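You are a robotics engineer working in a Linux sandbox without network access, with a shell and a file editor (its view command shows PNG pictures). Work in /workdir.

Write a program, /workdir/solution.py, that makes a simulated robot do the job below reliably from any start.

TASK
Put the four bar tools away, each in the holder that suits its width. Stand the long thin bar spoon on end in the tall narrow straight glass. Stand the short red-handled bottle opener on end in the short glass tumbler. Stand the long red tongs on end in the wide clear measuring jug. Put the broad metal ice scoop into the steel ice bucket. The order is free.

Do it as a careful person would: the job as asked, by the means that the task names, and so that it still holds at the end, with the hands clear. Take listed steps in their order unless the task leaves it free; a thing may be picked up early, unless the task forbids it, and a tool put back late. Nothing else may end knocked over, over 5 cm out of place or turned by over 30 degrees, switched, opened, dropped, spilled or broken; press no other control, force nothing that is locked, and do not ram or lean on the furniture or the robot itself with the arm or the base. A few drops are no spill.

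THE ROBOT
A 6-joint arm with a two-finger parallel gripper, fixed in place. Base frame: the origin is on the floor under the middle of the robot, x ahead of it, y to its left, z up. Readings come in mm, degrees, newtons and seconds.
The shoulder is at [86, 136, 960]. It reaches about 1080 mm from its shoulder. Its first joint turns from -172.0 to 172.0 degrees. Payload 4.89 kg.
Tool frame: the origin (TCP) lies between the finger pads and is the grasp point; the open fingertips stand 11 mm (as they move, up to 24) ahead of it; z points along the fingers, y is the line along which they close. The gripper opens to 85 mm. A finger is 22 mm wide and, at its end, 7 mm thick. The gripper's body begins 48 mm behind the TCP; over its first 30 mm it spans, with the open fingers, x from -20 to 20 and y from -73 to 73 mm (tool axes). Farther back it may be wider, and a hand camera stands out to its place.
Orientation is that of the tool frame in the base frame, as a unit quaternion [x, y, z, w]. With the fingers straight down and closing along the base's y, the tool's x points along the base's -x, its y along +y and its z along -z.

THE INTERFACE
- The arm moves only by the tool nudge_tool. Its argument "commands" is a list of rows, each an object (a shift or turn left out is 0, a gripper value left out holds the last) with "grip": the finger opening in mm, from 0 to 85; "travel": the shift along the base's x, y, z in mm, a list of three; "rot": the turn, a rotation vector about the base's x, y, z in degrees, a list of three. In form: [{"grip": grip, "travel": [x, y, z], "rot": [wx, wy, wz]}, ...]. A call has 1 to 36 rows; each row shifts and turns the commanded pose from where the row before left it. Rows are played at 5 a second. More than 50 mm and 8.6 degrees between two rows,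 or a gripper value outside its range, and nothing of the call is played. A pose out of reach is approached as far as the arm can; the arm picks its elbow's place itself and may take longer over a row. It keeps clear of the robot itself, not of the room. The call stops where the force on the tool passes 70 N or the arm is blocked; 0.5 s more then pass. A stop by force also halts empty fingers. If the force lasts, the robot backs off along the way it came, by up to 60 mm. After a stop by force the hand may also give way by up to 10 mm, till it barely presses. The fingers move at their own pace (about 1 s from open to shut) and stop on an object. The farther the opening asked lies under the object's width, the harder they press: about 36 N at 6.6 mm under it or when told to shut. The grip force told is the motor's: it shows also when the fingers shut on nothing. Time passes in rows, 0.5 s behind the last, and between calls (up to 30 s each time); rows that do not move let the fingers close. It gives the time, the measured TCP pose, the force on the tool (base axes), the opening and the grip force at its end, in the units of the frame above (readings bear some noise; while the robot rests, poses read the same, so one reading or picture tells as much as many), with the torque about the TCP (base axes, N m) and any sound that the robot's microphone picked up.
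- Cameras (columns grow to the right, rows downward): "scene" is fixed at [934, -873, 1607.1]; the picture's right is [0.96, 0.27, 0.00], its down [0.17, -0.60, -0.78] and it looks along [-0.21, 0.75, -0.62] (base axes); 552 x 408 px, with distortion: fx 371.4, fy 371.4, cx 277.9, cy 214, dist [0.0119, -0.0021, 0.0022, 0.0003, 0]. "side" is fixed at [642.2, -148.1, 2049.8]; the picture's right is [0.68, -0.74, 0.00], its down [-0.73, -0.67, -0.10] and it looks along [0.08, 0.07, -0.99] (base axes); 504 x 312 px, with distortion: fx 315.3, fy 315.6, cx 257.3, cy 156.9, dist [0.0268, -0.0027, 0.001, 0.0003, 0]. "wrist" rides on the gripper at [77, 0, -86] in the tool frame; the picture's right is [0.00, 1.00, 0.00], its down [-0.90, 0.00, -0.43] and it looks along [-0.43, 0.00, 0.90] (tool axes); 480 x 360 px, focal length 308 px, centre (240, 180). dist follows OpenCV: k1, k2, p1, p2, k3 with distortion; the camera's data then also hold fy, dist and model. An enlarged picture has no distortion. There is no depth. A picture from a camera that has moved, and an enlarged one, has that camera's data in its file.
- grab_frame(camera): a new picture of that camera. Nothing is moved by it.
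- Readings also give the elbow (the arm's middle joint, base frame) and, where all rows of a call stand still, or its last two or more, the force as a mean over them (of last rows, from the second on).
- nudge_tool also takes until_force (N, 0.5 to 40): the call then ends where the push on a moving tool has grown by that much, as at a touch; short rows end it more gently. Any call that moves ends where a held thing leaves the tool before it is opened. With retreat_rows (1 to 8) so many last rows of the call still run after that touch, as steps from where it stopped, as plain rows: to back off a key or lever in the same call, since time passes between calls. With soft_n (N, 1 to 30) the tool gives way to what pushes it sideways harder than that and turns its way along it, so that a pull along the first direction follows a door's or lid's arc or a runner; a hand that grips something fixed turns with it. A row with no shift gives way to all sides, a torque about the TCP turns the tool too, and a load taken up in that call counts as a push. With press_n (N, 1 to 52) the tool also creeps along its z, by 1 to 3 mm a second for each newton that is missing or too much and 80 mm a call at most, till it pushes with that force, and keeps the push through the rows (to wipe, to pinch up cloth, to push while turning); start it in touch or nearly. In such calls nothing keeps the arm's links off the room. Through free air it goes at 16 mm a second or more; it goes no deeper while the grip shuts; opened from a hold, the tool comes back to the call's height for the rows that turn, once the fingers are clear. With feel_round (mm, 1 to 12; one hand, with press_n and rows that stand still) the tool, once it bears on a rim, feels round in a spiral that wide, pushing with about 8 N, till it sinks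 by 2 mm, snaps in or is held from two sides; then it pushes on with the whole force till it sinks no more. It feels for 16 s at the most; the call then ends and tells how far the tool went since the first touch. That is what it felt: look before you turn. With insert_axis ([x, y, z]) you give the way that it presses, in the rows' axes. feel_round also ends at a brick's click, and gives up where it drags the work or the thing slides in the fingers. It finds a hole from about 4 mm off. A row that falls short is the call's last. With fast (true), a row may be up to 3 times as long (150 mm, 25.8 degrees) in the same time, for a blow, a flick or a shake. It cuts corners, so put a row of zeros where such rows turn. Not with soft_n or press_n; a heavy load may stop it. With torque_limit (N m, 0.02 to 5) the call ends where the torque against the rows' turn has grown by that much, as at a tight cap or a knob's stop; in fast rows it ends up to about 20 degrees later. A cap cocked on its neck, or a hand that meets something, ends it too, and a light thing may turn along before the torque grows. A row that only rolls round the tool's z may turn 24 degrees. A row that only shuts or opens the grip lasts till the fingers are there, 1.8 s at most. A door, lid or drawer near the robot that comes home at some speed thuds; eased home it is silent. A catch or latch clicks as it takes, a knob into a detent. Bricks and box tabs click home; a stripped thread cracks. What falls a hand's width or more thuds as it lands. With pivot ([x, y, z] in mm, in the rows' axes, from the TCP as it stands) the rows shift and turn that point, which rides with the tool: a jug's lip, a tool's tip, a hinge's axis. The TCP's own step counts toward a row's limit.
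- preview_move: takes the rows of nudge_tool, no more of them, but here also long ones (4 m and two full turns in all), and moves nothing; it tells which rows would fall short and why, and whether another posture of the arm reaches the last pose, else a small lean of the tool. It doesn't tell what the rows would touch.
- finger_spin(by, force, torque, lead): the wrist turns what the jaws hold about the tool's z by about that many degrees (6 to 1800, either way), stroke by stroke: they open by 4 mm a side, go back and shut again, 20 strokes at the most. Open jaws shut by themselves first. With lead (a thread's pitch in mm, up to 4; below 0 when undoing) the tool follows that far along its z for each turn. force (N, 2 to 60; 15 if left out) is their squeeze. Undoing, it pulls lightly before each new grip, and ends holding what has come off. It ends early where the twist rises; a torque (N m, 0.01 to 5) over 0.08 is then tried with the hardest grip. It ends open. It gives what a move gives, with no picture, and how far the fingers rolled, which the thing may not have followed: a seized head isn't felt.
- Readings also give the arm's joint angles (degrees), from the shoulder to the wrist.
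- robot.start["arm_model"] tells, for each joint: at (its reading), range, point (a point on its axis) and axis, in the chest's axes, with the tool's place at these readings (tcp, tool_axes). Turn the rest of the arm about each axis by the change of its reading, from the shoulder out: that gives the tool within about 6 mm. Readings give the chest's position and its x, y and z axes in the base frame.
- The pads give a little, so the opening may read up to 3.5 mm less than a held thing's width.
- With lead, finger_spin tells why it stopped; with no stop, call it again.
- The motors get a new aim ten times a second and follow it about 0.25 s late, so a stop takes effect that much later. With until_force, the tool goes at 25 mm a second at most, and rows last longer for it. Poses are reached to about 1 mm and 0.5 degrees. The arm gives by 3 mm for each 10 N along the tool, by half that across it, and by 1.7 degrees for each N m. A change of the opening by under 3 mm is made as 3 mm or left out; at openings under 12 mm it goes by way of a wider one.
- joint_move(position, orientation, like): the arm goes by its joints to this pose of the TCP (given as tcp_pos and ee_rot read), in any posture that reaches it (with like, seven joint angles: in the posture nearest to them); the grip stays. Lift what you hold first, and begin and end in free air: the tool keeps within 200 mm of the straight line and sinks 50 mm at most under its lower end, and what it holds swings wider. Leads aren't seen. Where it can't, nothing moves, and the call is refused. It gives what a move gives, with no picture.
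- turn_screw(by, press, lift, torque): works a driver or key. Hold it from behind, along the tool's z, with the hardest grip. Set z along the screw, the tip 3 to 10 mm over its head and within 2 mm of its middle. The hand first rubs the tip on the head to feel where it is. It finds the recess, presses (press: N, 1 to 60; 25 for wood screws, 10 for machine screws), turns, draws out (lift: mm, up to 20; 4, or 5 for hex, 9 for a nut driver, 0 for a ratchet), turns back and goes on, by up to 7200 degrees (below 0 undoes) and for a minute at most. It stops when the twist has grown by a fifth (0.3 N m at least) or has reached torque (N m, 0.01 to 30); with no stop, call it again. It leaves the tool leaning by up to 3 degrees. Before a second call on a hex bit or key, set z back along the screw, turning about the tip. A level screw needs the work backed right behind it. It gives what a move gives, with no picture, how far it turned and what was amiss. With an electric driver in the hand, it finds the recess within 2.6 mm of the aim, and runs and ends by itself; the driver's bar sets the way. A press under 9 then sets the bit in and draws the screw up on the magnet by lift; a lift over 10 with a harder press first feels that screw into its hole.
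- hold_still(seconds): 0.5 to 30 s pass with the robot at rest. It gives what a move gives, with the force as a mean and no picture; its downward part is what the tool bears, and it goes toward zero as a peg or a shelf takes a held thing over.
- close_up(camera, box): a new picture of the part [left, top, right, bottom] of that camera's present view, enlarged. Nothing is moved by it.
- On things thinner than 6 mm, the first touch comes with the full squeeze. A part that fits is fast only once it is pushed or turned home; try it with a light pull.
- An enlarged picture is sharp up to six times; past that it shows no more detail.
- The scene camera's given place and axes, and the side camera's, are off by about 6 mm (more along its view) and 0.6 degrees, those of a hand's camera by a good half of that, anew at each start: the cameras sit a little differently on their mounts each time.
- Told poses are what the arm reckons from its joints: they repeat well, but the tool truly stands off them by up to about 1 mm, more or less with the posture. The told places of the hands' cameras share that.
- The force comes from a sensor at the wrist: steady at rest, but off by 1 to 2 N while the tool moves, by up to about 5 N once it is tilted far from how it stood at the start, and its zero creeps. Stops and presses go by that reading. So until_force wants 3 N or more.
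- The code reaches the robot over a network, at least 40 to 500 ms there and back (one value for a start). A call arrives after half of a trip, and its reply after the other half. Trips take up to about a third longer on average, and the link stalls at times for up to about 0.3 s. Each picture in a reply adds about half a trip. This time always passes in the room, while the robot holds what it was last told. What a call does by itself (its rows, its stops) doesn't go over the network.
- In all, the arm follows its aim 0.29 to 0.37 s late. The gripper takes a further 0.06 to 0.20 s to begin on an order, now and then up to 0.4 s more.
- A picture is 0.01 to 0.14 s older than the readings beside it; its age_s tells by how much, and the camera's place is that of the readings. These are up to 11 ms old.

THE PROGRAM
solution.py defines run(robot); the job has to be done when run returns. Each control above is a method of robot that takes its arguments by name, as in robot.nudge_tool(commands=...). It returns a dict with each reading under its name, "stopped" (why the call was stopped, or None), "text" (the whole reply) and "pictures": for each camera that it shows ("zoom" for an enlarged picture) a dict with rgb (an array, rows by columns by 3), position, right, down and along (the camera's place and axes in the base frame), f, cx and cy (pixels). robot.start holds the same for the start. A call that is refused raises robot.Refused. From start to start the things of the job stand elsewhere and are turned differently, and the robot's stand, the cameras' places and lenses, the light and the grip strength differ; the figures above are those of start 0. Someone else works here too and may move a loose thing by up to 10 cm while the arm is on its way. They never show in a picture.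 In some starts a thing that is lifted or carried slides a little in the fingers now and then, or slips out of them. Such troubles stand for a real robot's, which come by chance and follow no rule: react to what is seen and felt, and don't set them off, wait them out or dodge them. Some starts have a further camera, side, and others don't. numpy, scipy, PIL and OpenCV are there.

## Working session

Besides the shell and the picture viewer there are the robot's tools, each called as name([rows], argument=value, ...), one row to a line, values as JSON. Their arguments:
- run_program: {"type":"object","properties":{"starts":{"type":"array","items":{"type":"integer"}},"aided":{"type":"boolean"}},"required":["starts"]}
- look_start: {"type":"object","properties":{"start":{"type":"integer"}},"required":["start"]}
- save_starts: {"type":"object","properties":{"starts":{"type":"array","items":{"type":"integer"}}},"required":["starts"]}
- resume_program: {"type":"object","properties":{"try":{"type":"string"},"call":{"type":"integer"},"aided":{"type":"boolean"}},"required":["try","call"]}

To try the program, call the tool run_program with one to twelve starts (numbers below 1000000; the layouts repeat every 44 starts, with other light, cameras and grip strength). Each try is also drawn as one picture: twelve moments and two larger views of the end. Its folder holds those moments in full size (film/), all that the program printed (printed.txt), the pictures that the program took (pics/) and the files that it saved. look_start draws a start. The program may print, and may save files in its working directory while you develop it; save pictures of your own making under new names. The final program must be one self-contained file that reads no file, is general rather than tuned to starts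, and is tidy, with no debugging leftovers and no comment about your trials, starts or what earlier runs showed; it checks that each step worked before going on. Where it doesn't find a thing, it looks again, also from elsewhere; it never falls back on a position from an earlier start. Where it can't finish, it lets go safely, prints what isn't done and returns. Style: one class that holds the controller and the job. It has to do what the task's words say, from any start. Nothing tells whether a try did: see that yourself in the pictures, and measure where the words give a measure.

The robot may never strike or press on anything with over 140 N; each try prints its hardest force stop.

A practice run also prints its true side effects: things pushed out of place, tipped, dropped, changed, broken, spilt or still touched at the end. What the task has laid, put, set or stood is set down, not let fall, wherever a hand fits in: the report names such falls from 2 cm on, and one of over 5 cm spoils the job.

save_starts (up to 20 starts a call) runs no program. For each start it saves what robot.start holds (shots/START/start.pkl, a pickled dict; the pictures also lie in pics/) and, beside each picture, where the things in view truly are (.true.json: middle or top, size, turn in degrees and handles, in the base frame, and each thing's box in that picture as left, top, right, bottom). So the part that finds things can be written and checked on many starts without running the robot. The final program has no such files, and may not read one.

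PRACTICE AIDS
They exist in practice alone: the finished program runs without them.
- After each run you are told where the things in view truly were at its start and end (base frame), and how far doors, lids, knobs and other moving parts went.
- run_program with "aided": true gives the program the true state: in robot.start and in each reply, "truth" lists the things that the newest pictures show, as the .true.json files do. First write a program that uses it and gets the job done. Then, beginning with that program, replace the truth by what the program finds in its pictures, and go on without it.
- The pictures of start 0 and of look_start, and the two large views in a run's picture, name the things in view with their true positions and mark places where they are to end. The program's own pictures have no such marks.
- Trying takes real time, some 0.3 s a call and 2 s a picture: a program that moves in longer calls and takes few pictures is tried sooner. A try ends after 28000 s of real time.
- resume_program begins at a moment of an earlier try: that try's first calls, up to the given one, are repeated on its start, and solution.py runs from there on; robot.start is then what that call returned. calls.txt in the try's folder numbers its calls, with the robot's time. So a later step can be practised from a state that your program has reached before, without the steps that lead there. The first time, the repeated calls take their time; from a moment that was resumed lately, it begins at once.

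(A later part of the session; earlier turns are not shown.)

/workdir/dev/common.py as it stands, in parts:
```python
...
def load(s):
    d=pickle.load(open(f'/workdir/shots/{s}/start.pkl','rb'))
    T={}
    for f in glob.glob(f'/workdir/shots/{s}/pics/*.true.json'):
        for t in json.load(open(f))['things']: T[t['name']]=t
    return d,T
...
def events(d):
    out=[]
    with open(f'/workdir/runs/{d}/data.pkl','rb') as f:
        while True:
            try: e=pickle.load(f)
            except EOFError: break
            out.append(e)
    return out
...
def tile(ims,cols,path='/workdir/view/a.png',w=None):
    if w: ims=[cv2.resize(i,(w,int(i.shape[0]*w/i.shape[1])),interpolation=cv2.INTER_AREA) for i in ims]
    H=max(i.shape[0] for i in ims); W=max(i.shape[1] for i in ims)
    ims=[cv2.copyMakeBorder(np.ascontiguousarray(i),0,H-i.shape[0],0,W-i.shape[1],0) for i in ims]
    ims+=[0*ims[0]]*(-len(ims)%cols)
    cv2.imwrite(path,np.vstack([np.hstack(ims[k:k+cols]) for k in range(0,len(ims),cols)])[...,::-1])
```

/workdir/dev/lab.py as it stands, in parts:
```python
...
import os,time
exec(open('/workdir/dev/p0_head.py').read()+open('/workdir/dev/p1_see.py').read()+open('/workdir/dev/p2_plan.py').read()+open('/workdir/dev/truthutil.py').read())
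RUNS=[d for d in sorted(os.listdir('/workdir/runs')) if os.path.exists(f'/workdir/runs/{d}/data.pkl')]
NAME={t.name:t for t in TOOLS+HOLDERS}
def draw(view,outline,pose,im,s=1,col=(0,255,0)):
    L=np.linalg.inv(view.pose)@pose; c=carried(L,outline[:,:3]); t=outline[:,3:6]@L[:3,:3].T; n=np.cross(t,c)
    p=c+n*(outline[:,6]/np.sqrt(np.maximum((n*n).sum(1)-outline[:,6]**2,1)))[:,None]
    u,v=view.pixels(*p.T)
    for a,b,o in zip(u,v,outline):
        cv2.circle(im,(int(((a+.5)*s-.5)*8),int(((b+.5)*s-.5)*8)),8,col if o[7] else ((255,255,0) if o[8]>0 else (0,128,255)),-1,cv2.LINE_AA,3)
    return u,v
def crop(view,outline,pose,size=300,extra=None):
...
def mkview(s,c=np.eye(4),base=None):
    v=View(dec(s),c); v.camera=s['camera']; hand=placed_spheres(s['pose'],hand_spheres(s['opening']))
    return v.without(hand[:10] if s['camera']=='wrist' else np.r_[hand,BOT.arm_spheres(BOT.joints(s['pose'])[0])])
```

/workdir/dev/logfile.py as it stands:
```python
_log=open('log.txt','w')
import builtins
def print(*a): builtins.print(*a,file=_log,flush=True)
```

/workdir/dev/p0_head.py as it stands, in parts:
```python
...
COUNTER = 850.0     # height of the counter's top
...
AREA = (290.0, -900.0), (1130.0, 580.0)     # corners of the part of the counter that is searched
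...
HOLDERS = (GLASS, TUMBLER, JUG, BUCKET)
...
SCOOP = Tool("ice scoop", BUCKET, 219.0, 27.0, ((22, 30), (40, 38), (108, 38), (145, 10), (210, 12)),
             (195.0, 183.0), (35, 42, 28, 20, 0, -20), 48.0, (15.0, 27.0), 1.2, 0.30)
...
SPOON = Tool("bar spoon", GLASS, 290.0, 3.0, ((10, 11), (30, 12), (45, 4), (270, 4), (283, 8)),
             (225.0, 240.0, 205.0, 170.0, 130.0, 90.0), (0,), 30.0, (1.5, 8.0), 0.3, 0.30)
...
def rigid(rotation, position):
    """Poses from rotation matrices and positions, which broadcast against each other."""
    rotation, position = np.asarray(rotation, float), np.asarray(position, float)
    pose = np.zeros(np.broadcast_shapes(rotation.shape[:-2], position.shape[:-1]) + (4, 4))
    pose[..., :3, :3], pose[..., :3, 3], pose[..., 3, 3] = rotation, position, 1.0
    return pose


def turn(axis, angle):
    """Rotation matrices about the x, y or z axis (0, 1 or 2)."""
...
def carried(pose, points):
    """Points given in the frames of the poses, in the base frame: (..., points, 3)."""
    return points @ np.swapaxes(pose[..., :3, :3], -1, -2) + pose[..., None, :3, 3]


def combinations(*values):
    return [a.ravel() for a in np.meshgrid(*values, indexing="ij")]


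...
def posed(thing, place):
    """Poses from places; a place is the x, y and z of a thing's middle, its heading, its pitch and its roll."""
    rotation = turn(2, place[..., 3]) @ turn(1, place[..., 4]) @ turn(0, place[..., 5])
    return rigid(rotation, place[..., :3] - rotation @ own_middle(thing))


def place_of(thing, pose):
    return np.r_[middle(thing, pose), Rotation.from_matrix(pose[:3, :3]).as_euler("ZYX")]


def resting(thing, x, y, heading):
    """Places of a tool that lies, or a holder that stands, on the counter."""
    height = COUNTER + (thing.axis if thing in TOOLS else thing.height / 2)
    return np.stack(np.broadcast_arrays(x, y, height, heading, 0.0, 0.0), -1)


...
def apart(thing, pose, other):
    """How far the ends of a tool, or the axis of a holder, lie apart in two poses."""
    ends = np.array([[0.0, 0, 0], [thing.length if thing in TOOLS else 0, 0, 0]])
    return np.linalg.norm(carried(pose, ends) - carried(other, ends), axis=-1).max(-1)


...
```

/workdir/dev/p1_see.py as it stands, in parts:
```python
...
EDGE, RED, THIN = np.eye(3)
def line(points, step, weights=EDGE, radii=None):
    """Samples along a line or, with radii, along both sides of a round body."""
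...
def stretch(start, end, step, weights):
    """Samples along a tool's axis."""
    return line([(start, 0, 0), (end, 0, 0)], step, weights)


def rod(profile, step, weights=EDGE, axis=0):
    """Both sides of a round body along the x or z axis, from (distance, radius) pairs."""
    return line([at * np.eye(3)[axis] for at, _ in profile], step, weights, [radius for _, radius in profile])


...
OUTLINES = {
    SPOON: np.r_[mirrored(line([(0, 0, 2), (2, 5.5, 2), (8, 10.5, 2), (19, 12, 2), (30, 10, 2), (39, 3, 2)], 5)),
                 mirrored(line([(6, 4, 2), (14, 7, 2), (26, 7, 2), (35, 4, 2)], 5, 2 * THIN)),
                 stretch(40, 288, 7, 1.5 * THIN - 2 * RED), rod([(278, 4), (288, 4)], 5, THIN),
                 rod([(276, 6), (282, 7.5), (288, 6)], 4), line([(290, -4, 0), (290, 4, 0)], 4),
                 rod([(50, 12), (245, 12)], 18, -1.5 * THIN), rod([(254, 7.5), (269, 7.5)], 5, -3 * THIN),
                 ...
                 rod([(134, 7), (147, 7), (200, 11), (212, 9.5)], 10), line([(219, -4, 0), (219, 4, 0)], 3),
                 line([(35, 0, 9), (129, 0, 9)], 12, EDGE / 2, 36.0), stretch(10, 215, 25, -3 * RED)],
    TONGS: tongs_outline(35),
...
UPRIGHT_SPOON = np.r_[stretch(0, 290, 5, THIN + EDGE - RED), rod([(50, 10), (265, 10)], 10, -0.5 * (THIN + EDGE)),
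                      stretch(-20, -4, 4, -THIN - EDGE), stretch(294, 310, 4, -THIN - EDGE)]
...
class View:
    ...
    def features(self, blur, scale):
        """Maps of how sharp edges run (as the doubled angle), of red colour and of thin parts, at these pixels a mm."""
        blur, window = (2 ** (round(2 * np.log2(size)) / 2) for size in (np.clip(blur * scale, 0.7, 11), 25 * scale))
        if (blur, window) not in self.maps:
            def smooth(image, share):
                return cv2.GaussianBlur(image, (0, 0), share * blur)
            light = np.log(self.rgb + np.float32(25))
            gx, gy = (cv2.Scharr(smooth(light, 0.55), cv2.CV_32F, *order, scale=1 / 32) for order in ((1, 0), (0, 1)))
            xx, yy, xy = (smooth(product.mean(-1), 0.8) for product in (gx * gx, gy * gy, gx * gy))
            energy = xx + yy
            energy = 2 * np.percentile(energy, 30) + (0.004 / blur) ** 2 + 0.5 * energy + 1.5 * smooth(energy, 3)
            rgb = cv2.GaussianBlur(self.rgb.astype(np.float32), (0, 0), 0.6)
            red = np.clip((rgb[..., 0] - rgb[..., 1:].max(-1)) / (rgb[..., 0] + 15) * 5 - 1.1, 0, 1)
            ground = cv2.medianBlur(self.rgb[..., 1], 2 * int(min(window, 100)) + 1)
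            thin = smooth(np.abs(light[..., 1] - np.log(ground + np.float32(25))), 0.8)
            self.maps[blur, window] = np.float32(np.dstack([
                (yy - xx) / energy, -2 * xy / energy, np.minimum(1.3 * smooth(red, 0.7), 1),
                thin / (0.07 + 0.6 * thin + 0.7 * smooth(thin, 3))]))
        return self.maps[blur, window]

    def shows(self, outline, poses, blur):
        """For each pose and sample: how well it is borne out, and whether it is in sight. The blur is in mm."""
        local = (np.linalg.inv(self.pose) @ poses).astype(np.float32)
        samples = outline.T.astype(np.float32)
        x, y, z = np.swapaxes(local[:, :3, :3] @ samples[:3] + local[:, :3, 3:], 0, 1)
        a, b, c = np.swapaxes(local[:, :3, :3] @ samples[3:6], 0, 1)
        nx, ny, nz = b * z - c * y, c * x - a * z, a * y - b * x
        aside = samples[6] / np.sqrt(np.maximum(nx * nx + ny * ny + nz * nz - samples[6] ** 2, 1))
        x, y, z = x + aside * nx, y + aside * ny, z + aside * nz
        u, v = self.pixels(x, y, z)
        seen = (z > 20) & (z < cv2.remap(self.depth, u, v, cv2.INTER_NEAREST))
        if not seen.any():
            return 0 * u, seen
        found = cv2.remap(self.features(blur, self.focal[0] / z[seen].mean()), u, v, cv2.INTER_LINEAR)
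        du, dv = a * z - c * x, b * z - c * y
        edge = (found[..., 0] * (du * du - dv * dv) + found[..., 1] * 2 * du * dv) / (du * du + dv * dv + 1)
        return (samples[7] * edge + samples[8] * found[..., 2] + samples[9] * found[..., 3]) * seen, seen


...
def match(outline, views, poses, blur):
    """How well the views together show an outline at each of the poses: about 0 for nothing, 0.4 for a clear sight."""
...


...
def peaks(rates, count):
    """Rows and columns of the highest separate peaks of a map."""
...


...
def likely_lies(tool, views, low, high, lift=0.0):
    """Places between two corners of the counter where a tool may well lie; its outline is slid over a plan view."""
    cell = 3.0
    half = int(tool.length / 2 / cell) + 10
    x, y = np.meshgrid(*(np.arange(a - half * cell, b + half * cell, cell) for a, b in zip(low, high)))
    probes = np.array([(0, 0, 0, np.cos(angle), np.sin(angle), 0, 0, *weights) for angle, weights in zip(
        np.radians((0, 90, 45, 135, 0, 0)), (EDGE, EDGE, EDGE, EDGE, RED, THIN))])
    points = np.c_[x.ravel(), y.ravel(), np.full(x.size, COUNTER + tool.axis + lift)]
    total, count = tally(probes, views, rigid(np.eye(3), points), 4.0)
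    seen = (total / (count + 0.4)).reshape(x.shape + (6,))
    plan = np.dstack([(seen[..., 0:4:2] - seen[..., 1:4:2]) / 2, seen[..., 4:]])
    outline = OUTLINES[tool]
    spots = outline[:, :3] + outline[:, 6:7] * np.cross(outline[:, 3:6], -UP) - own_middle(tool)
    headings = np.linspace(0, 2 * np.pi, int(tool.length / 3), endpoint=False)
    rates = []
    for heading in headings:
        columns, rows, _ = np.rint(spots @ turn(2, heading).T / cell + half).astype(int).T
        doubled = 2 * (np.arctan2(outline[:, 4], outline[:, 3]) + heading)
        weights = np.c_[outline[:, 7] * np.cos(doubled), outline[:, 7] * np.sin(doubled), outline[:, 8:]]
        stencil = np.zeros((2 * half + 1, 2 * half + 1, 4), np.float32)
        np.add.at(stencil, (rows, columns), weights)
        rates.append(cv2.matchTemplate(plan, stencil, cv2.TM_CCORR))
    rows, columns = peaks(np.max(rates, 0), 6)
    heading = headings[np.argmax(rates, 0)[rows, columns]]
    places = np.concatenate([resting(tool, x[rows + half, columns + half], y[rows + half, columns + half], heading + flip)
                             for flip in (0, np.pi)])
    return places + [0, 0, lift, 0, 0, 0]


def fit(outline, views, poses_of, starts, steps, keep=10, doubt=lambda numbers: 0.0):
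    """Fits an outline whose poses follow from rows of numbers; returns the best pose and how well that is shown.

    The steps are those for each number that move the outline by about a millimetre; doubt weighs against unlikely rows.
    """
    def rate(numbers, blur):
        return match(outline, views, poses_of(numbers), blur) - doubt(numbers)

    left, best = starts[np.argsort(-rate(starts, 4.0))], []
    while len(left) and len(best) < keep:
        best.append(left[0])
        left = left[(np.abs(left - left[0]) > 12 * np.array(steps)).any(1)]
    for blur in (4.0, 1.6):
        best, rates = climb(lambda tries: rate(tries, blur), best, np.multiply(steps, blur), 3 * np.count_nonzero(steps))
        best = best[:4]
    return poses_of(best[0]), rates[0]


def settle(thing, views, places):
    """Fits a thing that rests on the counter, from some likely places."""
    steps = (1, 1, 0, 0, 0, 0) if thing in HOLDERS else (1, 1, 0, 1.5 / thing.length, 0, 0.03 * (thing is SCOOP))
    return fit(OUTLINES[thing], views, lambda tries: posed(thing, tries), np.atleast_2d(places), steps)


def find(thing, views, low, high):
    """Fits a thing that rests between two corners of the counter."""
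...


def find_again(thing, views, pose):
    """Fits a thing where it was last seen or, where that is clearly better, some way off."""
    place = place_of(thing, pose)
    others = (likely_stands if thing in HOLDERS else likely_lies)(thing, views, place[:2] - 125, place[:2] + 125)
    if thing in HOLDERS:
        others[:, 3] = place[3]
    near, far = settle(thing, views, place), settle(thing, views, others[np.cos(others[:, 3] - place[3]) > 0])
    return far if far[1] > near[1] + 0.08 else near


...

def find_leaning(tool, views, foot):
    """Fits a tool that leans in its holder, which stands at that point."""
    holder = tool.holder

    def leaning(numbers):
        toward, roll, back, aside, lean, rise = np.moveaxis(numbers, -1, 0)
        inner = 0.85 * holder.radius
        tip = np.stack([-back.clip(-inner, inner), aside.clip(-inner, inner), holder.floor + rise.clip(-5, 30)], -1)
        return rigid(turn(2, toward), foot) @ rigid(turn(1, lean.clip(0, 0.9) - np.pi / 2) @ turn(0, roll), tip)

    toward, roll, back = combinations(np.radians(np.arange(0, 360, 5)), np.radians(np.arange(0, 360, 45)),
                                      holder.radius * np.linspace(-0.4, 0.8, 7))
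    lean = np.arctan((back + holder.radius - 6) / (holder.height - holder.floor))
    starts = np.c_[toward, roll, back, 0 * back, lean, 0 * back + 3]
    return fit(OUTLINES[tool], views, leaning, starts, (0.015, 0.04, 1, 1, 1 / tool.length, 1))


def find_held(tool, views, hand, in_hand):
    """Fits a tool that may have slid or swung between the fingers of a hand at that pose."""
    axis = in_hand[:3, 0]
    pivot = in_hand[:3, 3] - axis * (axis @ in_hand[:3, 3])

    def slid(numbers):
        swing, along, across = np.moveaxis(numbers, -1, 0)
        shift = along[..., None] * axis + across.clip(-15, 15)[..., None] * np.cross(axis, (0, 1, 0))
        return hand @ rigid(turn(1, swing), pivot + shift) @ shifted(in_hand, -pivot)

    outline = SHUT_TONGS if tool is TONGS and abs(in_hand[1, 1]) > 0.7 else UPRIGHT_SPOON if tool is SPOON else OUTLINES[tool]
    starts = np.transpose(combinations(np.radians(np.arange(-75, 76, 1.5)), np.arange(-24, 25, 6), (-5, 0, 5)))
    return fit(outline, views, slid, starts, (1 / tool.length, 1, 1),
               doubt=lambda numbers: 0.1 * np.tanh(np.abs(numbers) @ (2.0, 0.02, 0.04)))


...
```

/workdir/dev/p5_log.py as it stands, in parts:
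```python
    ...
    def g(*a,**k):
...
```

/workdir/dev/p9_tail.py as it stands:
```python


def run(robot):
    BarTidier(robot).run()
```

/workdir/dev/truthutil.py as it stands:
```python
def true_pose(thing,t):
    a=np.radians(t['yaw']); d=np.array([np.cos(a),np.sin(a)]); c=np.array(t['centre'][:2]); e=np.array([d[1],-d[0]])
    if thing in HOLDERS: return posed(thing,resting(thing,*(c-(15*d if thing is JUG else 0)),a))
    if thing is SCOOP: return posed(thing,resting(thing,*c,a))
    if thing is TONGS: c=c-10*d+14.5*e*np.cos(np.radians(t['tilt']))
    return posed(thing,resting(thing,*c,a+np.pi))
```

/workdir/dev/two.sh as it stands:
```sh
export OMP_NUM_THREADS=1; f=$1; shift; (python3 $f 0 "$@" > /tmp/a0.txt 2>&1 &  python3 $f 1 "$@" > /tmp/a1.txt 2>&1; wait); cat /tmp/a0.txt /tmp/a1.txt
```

```bash
cd /workdir/runs; echo ---8; grep -vE '^  [0-9]' 012_start8/log.txt | sed -n '/spoon shift/,$p' | sed -E 's/find_again\((glass|mbler|g jug|ucket)\) [0-9.]+ //g' | cut -c1-330 | head -14; echo ---21;  grep -vE '^  [0-9]' 012_start21/log.txt | sed -n '/slipped/,$p' | sed -E 's/find_again\((glass|mbler|g jug|ucket)\) [0-9.]+ //g' | cut -c1-330 | head -9; echo ---20; grep -E 'after spoon|MOVED bar' 012_start20/log.txt;  grep -B6 'met some' 012_start20/log.txt 012_start16/log.txt | cut -c1-200; grep -B3 'not where' 012_start19/log.txt  012_start14/log.txt| cut -c1-200
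```

```text
---8
# 236 pre spoon shift 1 err 2 | find_again(spoon) 0.46
# 247 landed spoon shift 1 err 1 | find_again(spoon) 0.39
== bar spoon u 225.0 a 0.0 U w 4.0
# 261 held spoon tip shift [ 0. -0.  5.] holder 0 true c [147.  -1.   0.] h [190.  -0.  -2.] | find_held(spoon) 0.25
# 275 held spoon tip shift [-1.  0.  0.] holder 0 true c [145.  -0.   0.] h [189.  -1.  -2.] | find_held(spoon) 0.25
  MOVED bar spoon [-11.   1.  -1.] to [872.0, -341.0, 1007.0] yaw -25.0->-14.0 tilt 98
# 282 after spoon True | find_leaning(spoon) 0.25
# 353 survey None glass:2 mbler:5 g jug:1 ucket:2 pener:in scoop:in tongs:in spoon:651[z-19 p7 r-96 tilt98] | find_leaning(pener) 0.55 find_leaning(scoop) 0.21 find_leaning(scoop) 0.37 find_leaning(tongs) 0.54 find_leaning(spoon) 0.23 find_leaning(spoon) 0.18 find(spoon) 0.24 find_tumbled(spoon) 0.37
# 373 pre spoon shift 20 err 661[z-19 p7 r-96 tilt98] | find_again(spoon) 0.14
# 384 landed spoon shift 263 err 916 | find_again(spoon) 0.17
Setback: the bar spoon is not where it was seen.
# 450 survey None glass:5 mbler:4 g jug:1 ucket:2 pener:in scoop:in tongs:in spoon:654[z-23 p10 r85 tilt98] | find_leaning(pener) 0.54 find_leaning(scoop) 0.23 find_leaning(scoop) 0.36 find_leaning(tongs) 0.49 find(spoon) 0.25 find_tumbled(spoon) 0.39
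# 470 pre spoon shift 120 err 732 | find_again(spoon) 0.22
Setback: the bar spoon is not where it was seen.
---21
Setback: the ice scoop slipped out of the fingers.
# 240 survey None glass:1 mbler:2 g jug:1 ucket:1 pener:in scoop:6 tongs:3 spoon:3 | find_leaning(pener) 0.59 find(tongs) 0.69 find_tumbled(tongs) 0.70 find(scoop) 0.47 find_tumbled(scoop) 0.49 find(spoon) 0.54 find_tumbled(spoon) 0.54
# 278 pre scoop shift 4 err 6 | find_again(scoop) 0.43
# 290 landed scoop shift 30 err 36 | find_again(scoop) 0.17
Setback: the ice scoop is not where it was seen.
# 347 survey None glass:1 mbler:1 g jug:1 ucket:2 pener:in scoop:5 tongs:3 spoon:3 | find_leaning(pener) 0.61 find(tongs) 0.70 find_tumbled(tongs) 0.71 find(scoop) 0.48 find_tumbled(scoop) 0.50 find(spoon) 0.53 find_tumbled(spoon) 0.54
# 385 pre scoop shift 4 err 6 | find_again(scoop) 0.41
# 397 landed scoop shift 29 err 35 | find_again(scoop) 0.16
Setback: the ice scoop is not where it was seen.
---20
  MOVED bar spoon [-10.  -1.  -8.] to [919.0, -73.0, 1000.0] yaw 0.0->1.0 tilt 112
# 368 after spoon False | find_leaning(spoon) 0.23 find_leaning(spoon) 0.23
012_start20/log.txt-# 88 after pener True | find_leaning(pener) 0.51
012_start20/log.txt-  94.5 3r  p[ 699. -252. 1071.] F[-4.3, 0.2, -0.1] g48.1 
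012_start20/log.txt-  99.5 18r  p[627. 212. 972.] F[1.4, -0.5, -2.3] g48.1 
012_start20/log.txt-# 100 pre scoop shift 1 err 2 | find_again(scoop) 0.44
012_start20/log.txt-  MOVED ice scoop [ 17. -68.   1.] to [552.0, 195.0, 872.0] yaw -27.0->-31.0 tilt 32
012_start20/log.txt-  106.3 19r 5.0 p[612. 221. 886.] F[1.4, -0.2, -1.5] g48.3 stopped in row 19: the force on the tool
012_start20/log.txt:Setback: the fingers met something over the ice scoop.
--
012_start16/log.txt-  216.8 3r  p[ 748. -200. 1053.] F[1.9, 0.8, 0.5] g30.0 
012_start16/log.txt-  220.6 14r  p[ 556. -589.  978.] F[-0.6, -0.3, 0.8] g30.0 
012_start16/log.txt-# 221 pre spoon shift 6 err 5 | find_again(spoon) 0.44
012_start16/log.txt-  MOVED bar spoon [ 15. -51.   0.] to [526.0, -572.0, 854.0] yaw 124.0->125.0 tilt 0
012_start16/log.txt-  227.1 20r 5.0 p[ 554. -582.  882.] F[0.0, 0.3, 1.3] g30.0 
012_start16/log.txt-  230.0 19r 4.0 p[ 555. -582.  878.] F[0.2, -0.8, 1.9] g30.0 stopped in row 8: the force on the tool 
012_start16/log.txt:Setback: the fingers met something over the bar spoon.
012_start19/log.txt-  117.2 19r 4.0 p[461. 359. 873.] F[1.9, 0.4, -0.5] g48.0 stopped in row 13: the force on the tool
012_start19/log.txt-  119.0 1r  p[461. 359. 878.] F[1.3, 0.2, -1.9] g48.0 
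012_start19/log.txt-# 119 landed scoop shift 16 err 4 | find_again(scoop) 0.41
012_start19/log.txt:Setback: the ice scoop is not where it was seen.
--
012_start14/log.txt-  90.8 19r 4.0 p[ 883. -116.  875.] F[1.0, -0.2, 1.2] g44.3 stopped in row 14: the force on the tool
012_start14/log.txt-  92.0 1r  p[ 883. -116.  880.] F[0.7, 0.2, 0.3] g44.3 
012_start14/log.txt-# 92 landed pener shift 113 err 3 | find_again(pener) 0.55
012_start14/log.txt:Setback: the bottle opener is not where it was seen.
```

```bash
cd /workdir/runs; sed -n 119,136p 012_start7/log.txt | cut -c1-200; cd ../dev; cat > t.py <<'E'
from lab import *
ims=[]
def show(e,t,k=0,pose=None,size=380,key='where'):
    s=e['shots'][k]; v=mkview(s,e['corrections'][s['camera']]); im=v.rgb.copy()
    if pose is not None: draw(v,OUTLINES[t],pose,im)
    ims.append(cv2.resize(im,(size,int(size*im.shape[0]/im.shape[1]))))
E=events('012_start7'); 
for e in E:
    if e['t']>389 and e['t']<408:
        for k,s in enumerate(e['shots']):
            if s['camera']!='side': show(e,SPOON,k,e['where'].get('bar spoon') if e['tag']=='landed' else s['pose']@e['in_hand'])
E=events('012_start21'); e=[e for e in E if e['tag']=='landed' and e['t']>280][0]
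for k in (0,1): show(e,SCOOP,k,e['before']['ice scoop'])
E=events('012_start8'); e=[e for e in E if e['tag']=='after'][-1]
for k in (0,1): show(e,SPOON,k)
E=events('012_start20'); e=[e for e in E if e['tag']=='after' and e['tool']=='bar spoon'][-1]
for k in (1,2): show(e,SPOON,k)
tile(ims,4)
E
python3 t.py
```

```text
  387.5 20r 5.0 p[ 460. -384.  881.] F[-0.4, 0.1, 0.6] g29.9 
  390.6 18r 4.0 p[ 460. -385.  873.] F[0.3, 0.1, 1.2] g29.9 stopped in row 11: the force on the tool
# 391 landed spoon shift 3 err 4 | find_again(spoon) 0.36
  394.4 3r  p[ 460. -385.  874.] F[0.3, -0.2, 2.4] g4.0 
  396.4 5r  p[ 460. -385.  918.] F[-0.2, -0.9, -0.1] g4.4 
== bar spoon u 241.0 a 0.0 U w 4.0
  MOVED tumbler [63. 79.  0.] to [779.0, -285.0, 896.0] yaw -92.0->-119.0 tilt 0
  404.6 31r  p[ 945. -394. 1271.] F[-7.3, 2.5, -2.8] g4.0 
# 405 held spoon tip shift [-3.  0. 37.] holder 0 true c [142.  -0.  -2.] h [186.  -0.  -1.] | find_again(glass) 0.53 find_held(spoon) 0.27
  407.4 3r  p[ 908. -386. 1268.] F[-6.5, 1.9, -3.1] g4.0 
# 407 held spoon tip shift [ -29.   -0. -204.] holder 0 true c [207.  -1. -59.] h [234.  -1. -24.] | find_again(glass) 0.51 find_held(spoon) 0.20
Setback: the bar spoon cannot be lined up with the tall glass.
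  414.9 23r  p[808.  18. 935.] F[0.3, 1.9, 0.0] g4.0 
  422.3 31r 3.0 p[808.  18. 875.] F[0.5, 2.3, 0.6] g4.0 stopped in row 31: the force on the tool
  423.6 1r  p[808.  18. 875.] F[0.4, 2.1, 0.5] g4.0 
  425.5 3r  p[808.  18. 875.] F[0.3, 1.7, 0.5] g29.9 
  428.5 10r  p[798.  -1. 972.] F[0.7, 2.0, -0.3] g29.9 
  430.8 3r  p[798.  -0. 972.] F[0.5, 2.1, 0.0] g84.7 
```

View /workdir/view/a.png

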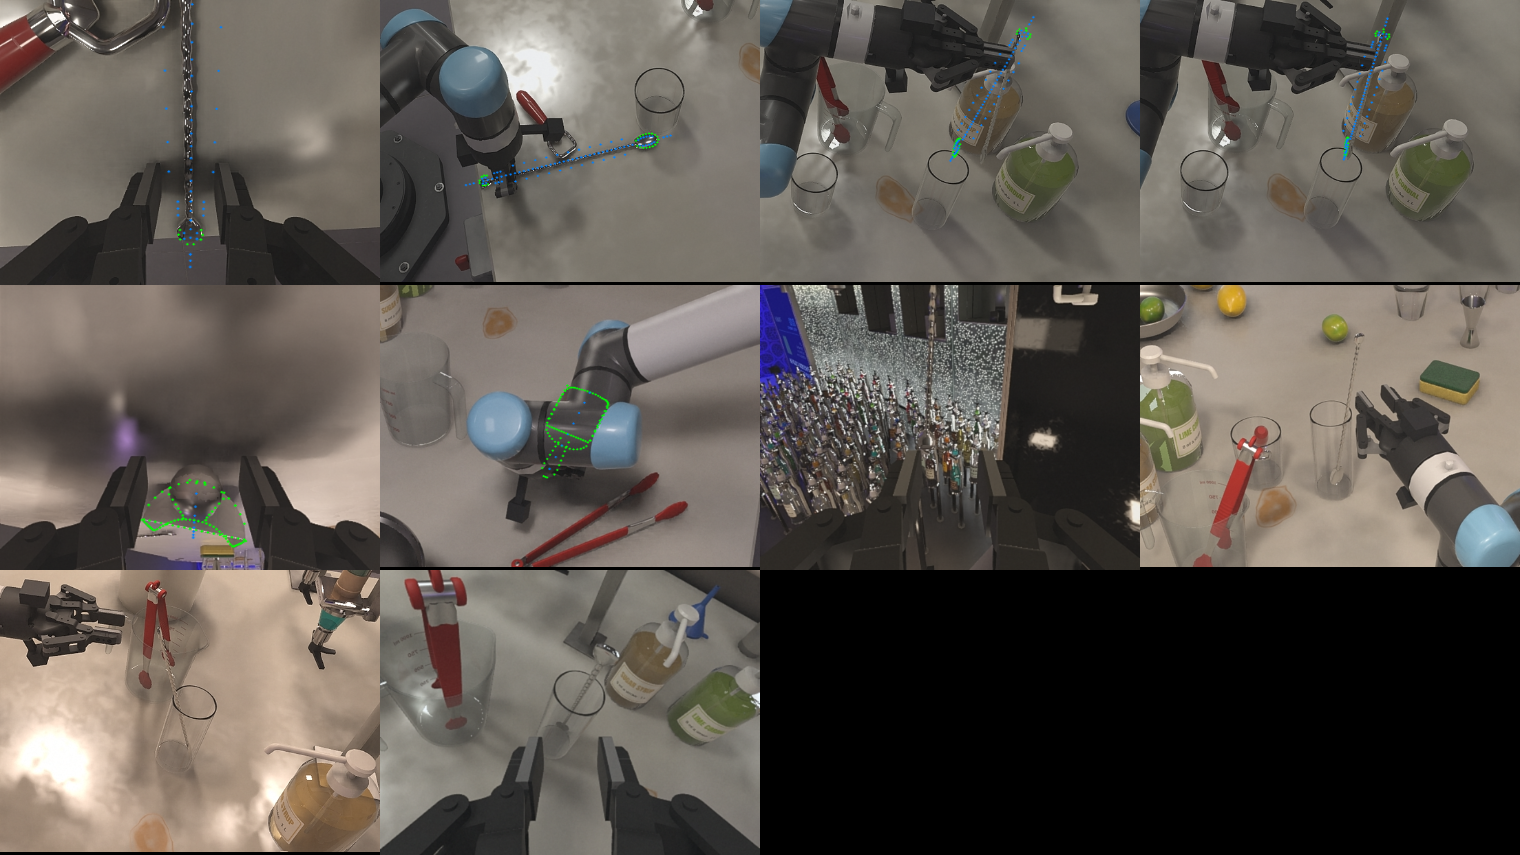

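```bash
cd /workdir/dev; cat > t.py <<'E'
from lab import *
ims=[]
for d in ('012_start19','012_start21'):
    e=events(d)[0]; t=SCOOP; P=true_pose(t,e['truth'][t.name])@rigid(turn(0,.17),[0,0,0]); F=e['where'][t.name]; print(e['truth'][t.name],place_of(t,F).round(2))
    V=[mkview(s,e['corrections'][s['camera']]) for s in e['shots'] if s['camera']=='wrist']
    print([match(OUTLINES[t],V,np.array([P,F]),b) for b in (4,2.5,1.6,1)])
    O=OUTLINES[t]; O=O[O[:,7]>0]
    for v in sorted(V,key=lambda v:-v.shows(OUTLINES[t],P[None],3)[1].mean())[:4]: ims.append(crop(v,O,P,380,[(O,F,(255,0,0))]))
tile(ims,4)
E
python3 t.py
```

```text
{'name': 'ice scoop', 'centre': [522.0, 296.0, 871.0], 'size': [219.0, 75.0, 41.0], 'yaw': 125.0, 'tilt': 0, 'foot_top_z': [850.0, 891.0], 'handles': [[483.0, 349.0, 875.0]]} [5.0966e+02 2.8829e+02 8.7700e+02 2.1900e+00 0.0000e+00 6.0000e-02]
[array([0.33977816, 0.37980404]), array([0.36550274, 0.3773144 ]), array([0.36239122, 0.36929871]), array([0.33985795, 0.35877334])]
{'name': 'ice scoop', 'centre': [534.0, 349.0, 871.0], 'size': [219.0, 75.0, 41.0], 'yaw': 26.0, 'tilt': 0, 'foot_top_z': [850.0, 891.0], 'handles': [[592.0, 379.0, 875.0]]} [5.3309e+02 3.4909e+02 8.7700e+02 4.4000e-01 0.0000e+00 2.2000e-01]
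[array([0.47975233, 0.49369006]), array([0.50513535, 0.52652064]), array([0.50022765, 0.52987081]), array([0.47319213, 0.51030667])]
```

View /workdir/view/a.png

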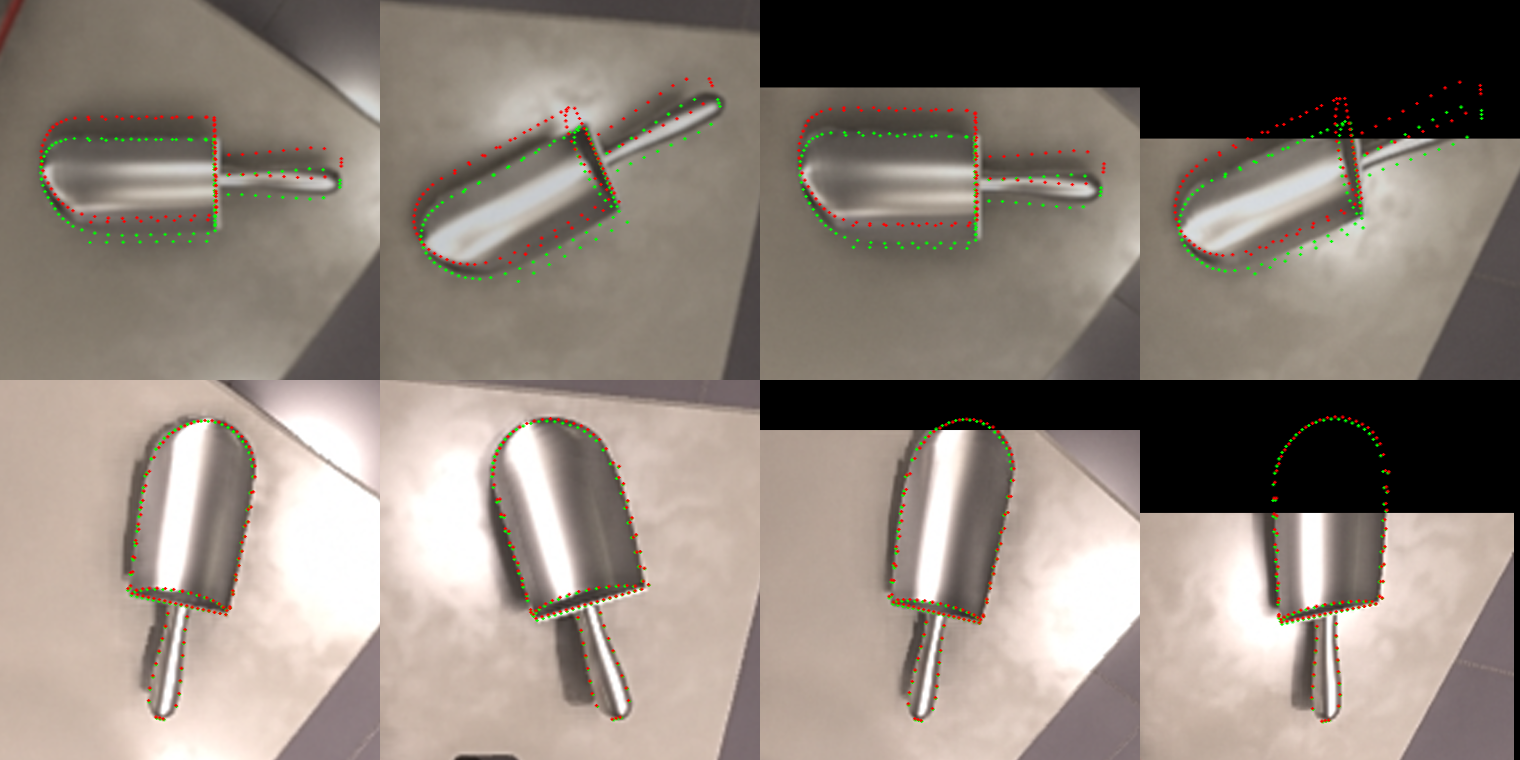

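```bash
cd /workdir/dev; python3 - <<'E'
s=open('p1_see.py').read()
s=s.replace('''            self.maps[blur, window] = np.float32(np.dstack([
                (yy - xx) / energy, -2 * xy / energy, np.minimum(1.3 * smooth(red, 0.7), 1),
                thin / (0.07 + 0.6 * thin + 0.7 * smooth(thin, 3))]))
''','''            maps = np.dstack([(yy - xx) / energy, -2 * xy / energy, np.minimum(1.3 * smooth(red, 0.7), 1),
                              thin / (0.07 + 0.6 * thin + 0.7 * smooth(thin, 3))])
            self.maps[blur, window] = np.uint8(np.clip(128.5 + 100 * maps, 0, 255))
''')
s=s.replace('''        found = cv2.remap(self.features(blur, self.focal[0] / z[seen].mean()), u, v, cv2.INTER_LINEAR)
''','''        found = cv2.remap(self.features(blur, self.focal[0] / z[seen].mean()), u, v, cv2.INTER_LINEAR)
        found = (found - np.float32(128)) / 100
''')
s=s.replace('''"""Maps of how sharp edges run (as the doubled angle), of red colour and of thin parts, at these pixels a mm."""''','''"""Maps of how sharp edges run (as the doubled angle), of red colour and of thin parts, packed into bytes."""''')
s=s.replace('''    headings = np.linspace(0, 2 * np.pi, int(tool.length / 3), endpoint=False)
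    rates = []
    for heading in headings:
''','''    rates, headings = np.float32(-np.inf), np.float32(0)
    for heading in np.linspace(0, 2 * np.pi, int(tool.length / 3), endpoint=False, dtype=np.float32):
''')
s=s.replace('''        rates.append(cv2.matchTemplate(plan, stencil, cv2.TM_CCORR))
    rows, columns = peaks(np.max(rates, 0), 6)
    heading = headings[np.argmax(rates, 0)[rows, columns]]
    places = np.concatenate([resting(tool, x[rows + half, columns + half], y[rows + half, columns + half], heading + flip)
                             for flip in (0, np.pi)])
    return places + [0, 0, lift, 0, 0, 0]
''','''        rate = cv2.matchTemplate(plan, stencil, cv2.TM_CCORR)
        rates, headings = np.maximum(rate, rates), np.where(rate > rates, heading, headings)
    best = peaks(rates, 6)
    x, y = x[half:, half:][best], y[half:, half:][best]
    return np.concatenate([resting(tool, x, y, headings[best] + flip) for flip in (0, np.pi)]) + [0, 0, lift, 0, 0, 0]
''')
s=s.replace("line([(35, 0, 9), (129, 0, 9)], 12, EDGE / 2, 36.0), stretch(10, 215, 25, -3 * RED)],","line([(35, 0, 9), (129, 0, 9)], 12, EDGE / 2, 36.0), stretch(10, 215, 25, -3 * RED),\n                 line([(134, 0, 3), (215, 0, 3)], 6, THIN + EDGE), rod([(145, 21), (215, 24)], 10, -0.5 * THIN)],")
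s=s.replace("def fit(outline, views, poses_of, starts, steps, keep=10, doubt=lambda numbers: 0.0):","def fit(outline, views, poses_of, starts, steps, keep=10, doubt=None):")
s=s.replace("- doubt(numbers)","- (doubt(numbers) if doubt else 0)")
s=s.replace('''def settle(thing, views, places):''','''def settle(thing, views, places, doubt=None):''').replace("np.atleast_2d(places), steps)","np.atleast_2d(places), steps, doubt=doubt)")
a=s.index("def find_again("); b=s.index("def find_leaning(")
s=s[:a]+'''def find_again(thing, views, pose, error):
    """Fits a thing where it was last seen, to within about that many mm, or some way off if that is clearly better."""
    place = place_of(thing, pose)
    near = settle(thing, views, place + np.c_[np.transpose(combinations(*[(-1.3 * error, 0, 1.3 * error)] * 2)), np.zeros((9, 4))],
                  lambda tries: 0.02 * (apart(thing, posed(thing, tries), pose) / error) ** 2)
    others = (likely_stands if thing in HOLDERS else likely_lies)(thing, views, place[:2] - 125, place[:2] + 125)
    if thing in HOLDERS:
        others[:, 3] = place[3]
    far = settle(thing, views, others[np.cos(others[:, 3] - place[3]) > 0])
    return far if far[1] > max(near[1], 0.12) + 0.08 else near


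def find_tumbled(tool, views, low, high):
    """Fits a tool that may lie rolled over, or propped on something, between two corners of the counter."""
    def sunk(tries):
        lower_end = tries[:, 2] - COUNTER - np.abs(np.sin(tries[:, 4])) * tool.length / 2
        return 0.02 * (np.maximum(1 - lower_end, 0) + np.maximum(lower_end - 42, 0))

    places = np.concatenate([likely_lies(tool, views, low, high, lift) for lift in (0, 15, 30)])
    pitch, roll = combinations((-0.24, -0.16, -0.08, 0, 0.08, 0.16, 0.24), np.radians(np.arange(0, 360, 30)))
    places = (places[:, None] + np.c_[np.zeros((len(roll), 4)), pitch, roll]).reshape(-1, 6)
    steps = (1, 1, 1.5, 1.5 / tool.length, 2 / tool.length, 0.04)
    return fit(OUTLINES[tool], views, lambda tries: posed(tool, tries), places, steps, 24, sunk)


'''+s[b:]
s=s.replace("return fit(OUTLINES[tool], views, leaning,","return fit(UPRIGHT_SPOON if tool is SPOON else OUTLINES[tool], views, leaning,")
s=s.replace("doubt=lambda numbers: 0.1 * np.tanh(np.abs(numbers) @ (2.0, 0.02, 0.04)))","doubt=lambda tries: 0.08 * np.tanh(np.abs(tries) @ (2.0, 0.02, 0.04)) + 0.12 * np.abs(tries[:, 0]))")
open('p1_see.py','w').write(s)
E
cat >> lab.py <<'E'
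_self={**pickle.load(open('/workdir/dev/self0.pkl','rb')),**pickle.load(open('/workdir/dev/self1.pkl','rb'))}
def evs(d):
    E=events(d)
    for e in E:
        if 'corrections' not in e: e['corrections']={c:_self[d,c] for c in('wrist','scene','side') if (d,c) in _self}; e['before']=e['where']; e['old']=True
    return E
def views(e,cams=('wrist','scene')): return [mkview(s,e['corrections'][s['camera']]) for s in e['shots'] if s['camera'] in cams]
RUNS=[d for d in RUNS if os.path.getsize(f'/workdir/runs/{d}/data.pkl')>0]
def offs(t,a,P):
    L=np.linalg.inv(P)@a; g=carried(L,np.array([[t.grips[0],0,0]]))[0]-[t.grips[0],0,0]; return f'{g[0]:.0f},{g[1]:.0f}'
E
cat > t_scoop.py <<'E'
from lab import *
t=NAME[sys.argv[2]]
for d in RUNS[int(sys.argv[1])::2]:
    E=evs(d); e=E[0]; P=true_pose(t,e['truth'][t.name]); a,r=find(t,views(e,('wrist',)),*AREA); o=f'{d[2:]} {r:.2f} {offs(t,a,P)}'; n=0
    for e in E[1:]:
        if e['tool']==t.name and e['tag'] in('pre','landed') and n<4:
            n+=1; P=true_pose(t,e['truth'][t.name])
            if apart(t,a,P)>25 and e['tag']=='pre': a=P
            mv=apart(t,a,P); a,r=find_again(t,views(e),a,10 if e['tag']=='pre' else 5); o+=f" |{e['tag'][0]}{'*' if mv>25 else ''} {r:.2f} {offs(t,a,P)}"
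    print(o)
E
sh two.sh t_scoop.py "ice scoop"
```

```text
8_start10 0.50 0,0 |p 0.39 -0,2 |l 0.41 -0,2 |p 0.43 -1,-0 |l 0.42 -0,-0
9_start1 0.48 -1,-2 |p 0.38 1,-1 |l 0.35 0,1
9_start12 0.47 -0,6 |p 0.43 2,2 |l 0.42 2,2
9_start15 0.46 1,1 |p 0.46 3,0 |l 0.33 3,1
9_start2 0.42 0,6 |p 0.39 1,2 |l 0.30 1,-0
9_start4 0.46 -1,2 |p 0.42 -0,2 |l 0.30 -1,1
9_start7 0.51 0,-2 |p 0.43 -0,-3 |l 0.40 1,-3
1_start12 0.46 -0,6 |p 0.43 2,2 |l 0.43 2,1
2_start16 0.40 1,1 |p 0.37 0,1 |l 0.23 -0,0
2_start20 0.46 1,-3 |p 0.42 1,-2 |p 0.35 0,5 |l 0.23 1,6
2_start7 0.52 1,-3 |p 0.42 0,-2 |l 0.37 1,-0
8_start23 0.45 -0,4 |p 0.34 -2,1 |l 0.24 -0,4
9_start11 0.45 3,-1 |p 0.34 1,4 |l 0.28 2,3
9_start13 0.41 1,4 |p 0.37 1,1 |p 0.44 0,1 |p 0.42 -0,0 |l 0.31 -0,-2
9_start18 0.48 -0,2 |p 0.44 -1,2 |l 0.41 -1,3
9_start3 0.49 -0,-1 |p 0.42 0,0 |l 0.41 -0,1
9_start6 0.49 -2,2 |p 0.43 -2,2 |l 0.42 -2,2 |p 0.40 -3,3 |l 0.42 -3,4
9_start9 0.46 -1,-1 |p 0.37 1,-1 |l 0.15 -1,-3
2_start14 0.44 -2,5 |p 0.44 1,3 |l 0.41 1,3
2_start19 0.39 1,6 |p 0.34 2,7 |l 0.34 2,7 |p 0.36 2,4 |l 0.39 2,7
2_start21 0.53 -1,0 |p 0.43 -1,-0 |l 0.40 -1,-1 |p 0.34 2,4 |l 0.20 3,3
2_start8 0.41 -1,4 |p 0.43 1,3 |l 0.30 0,3
```

```bash
cd /workdir/dev; ls -la; cat build.sh; wc -l p*.py
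```

```text
total 236
drwxr-xr-x 2 agent agent  4096 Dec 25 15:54 .
drwxr-xr-x 8 agent agent  4096 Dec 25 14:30 ..
-rw-r--r-- 1 agent agent   362 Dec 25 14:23 build.sh
-rw-r--r-- 1 agent agent   117 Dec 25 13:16 build_aided.sh
-rw-r--r-- 1 agent agent  3846 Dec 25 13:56 cal.pkl
-rw-r--r-- 1 agent agent   924 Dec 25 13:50 calib.py
-rw-r--r-- 1 agent agent  2508 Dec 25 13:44 common.py
-rw-r--r-- 1 agent agent   814 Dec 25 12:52 ev.py
-rw-r--r-- 1 agent agent  2606 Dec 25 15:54 lab.py
-rw-r--r-- 1 agent agent    96 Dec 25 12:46 logfile.py
-rw-r--r-- 1 agent agent   661 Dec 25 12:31 mont.py
-rw-r--r-- 1 agent agent  8525 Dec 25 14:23 p0_head.py
-rw-r--r-- 1 agent agent 21656 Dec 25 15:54 p1_see.py
-rw-r--r-- 1 agent agent 19459 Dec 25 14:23 p2_plan.py
-rw-r--r-- 1 agent agent  1900 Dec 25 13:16 p3_move.py
-rw-r--r-- 1 agent agent  6608 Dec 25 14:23 p3b_look.py
-rw-r--r-- 1 agent agent  6200 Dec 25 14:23 p4_job.py
-rw-r--r-- 1 agent agent  5541 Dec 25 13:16 p5_aided.py
-rw-r--r-- 1 agent agent  4282 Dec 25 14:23 p5_log.py
-rw-r--r-- 1 agent agent    45 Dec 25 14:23 p9_tail.py
-rw-r--r-- 1 agent agent  4698 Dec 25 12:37 room.pkl
-rw-r--r-- 1 agent agent  2301 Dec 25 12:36 room.py
-rw-r--r-- 1 agent agent 12930 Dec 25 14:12 self0.pkl
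-rw-r--r-- 1 agent agent 12931 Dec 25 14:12 self1.pkl
-rw-r--r-- 1 agent agent   189 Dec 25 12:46 short.sh
-rw-r--r-- 1 agent agent   358 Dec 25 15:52 sum.sh
-rw-r--r-- 1 agent agent   568 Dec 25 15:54 t.py
-rw-r--r-- 1 agent agent  1625 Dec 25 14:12 t_ev.py
-rw-r--r-- 1 agent agent  1169 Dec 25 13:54 t_find.py
-rw-r--r-- 1 agent agent  1038 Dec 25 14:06 t_find2.py
-rw-r--r-- 1 agent agent   995 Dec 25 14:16 t_held.py
-rw-r--r-- 1 agent agent   911 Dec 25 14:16 t_lean.py
-rw-r--r-- 1 agent agent  1993 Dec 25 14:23 t_plan.py
-rw-r--r-- 1 agent agent   575 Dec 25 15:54 t_scoop.py
-rw-r--r-- 1 agent agent  1048 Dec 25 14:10 t_survey.py
-rw-r--r-- 1 agent agent   420 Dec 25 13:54 truthutil.py
-rw-r--r-- 1 agent agent   153 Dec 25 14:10 two.sh
cd /workdir/dev
if [ "$1" = final ]; then cat p0_head.py p1_see.py p2_plan.py p3_move.py p3b_look.py p4_job.py p9_tail.py > ../solution.py
else (cat p0_head.py logfile.py truthutil.py p1_see.py p2_plan.py p3_move.py p3b_look.py p4_job.py; echo "NO_SIDE=${2:-0}"; cat p5_log.py $3) > ../solution.py; fi
python3 -m py_compile ../solution.py; rm -rf ../__pycache__
  192 p0_head.py
  374 p1_see.py
  324 p2_plan.py
   37 p3_move.py
  120 p3b_look.py
  125 p4_job.py
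   79 p5_aided.py
   66 p5_log.py
    4 p9_tail.py
 1321 total
```

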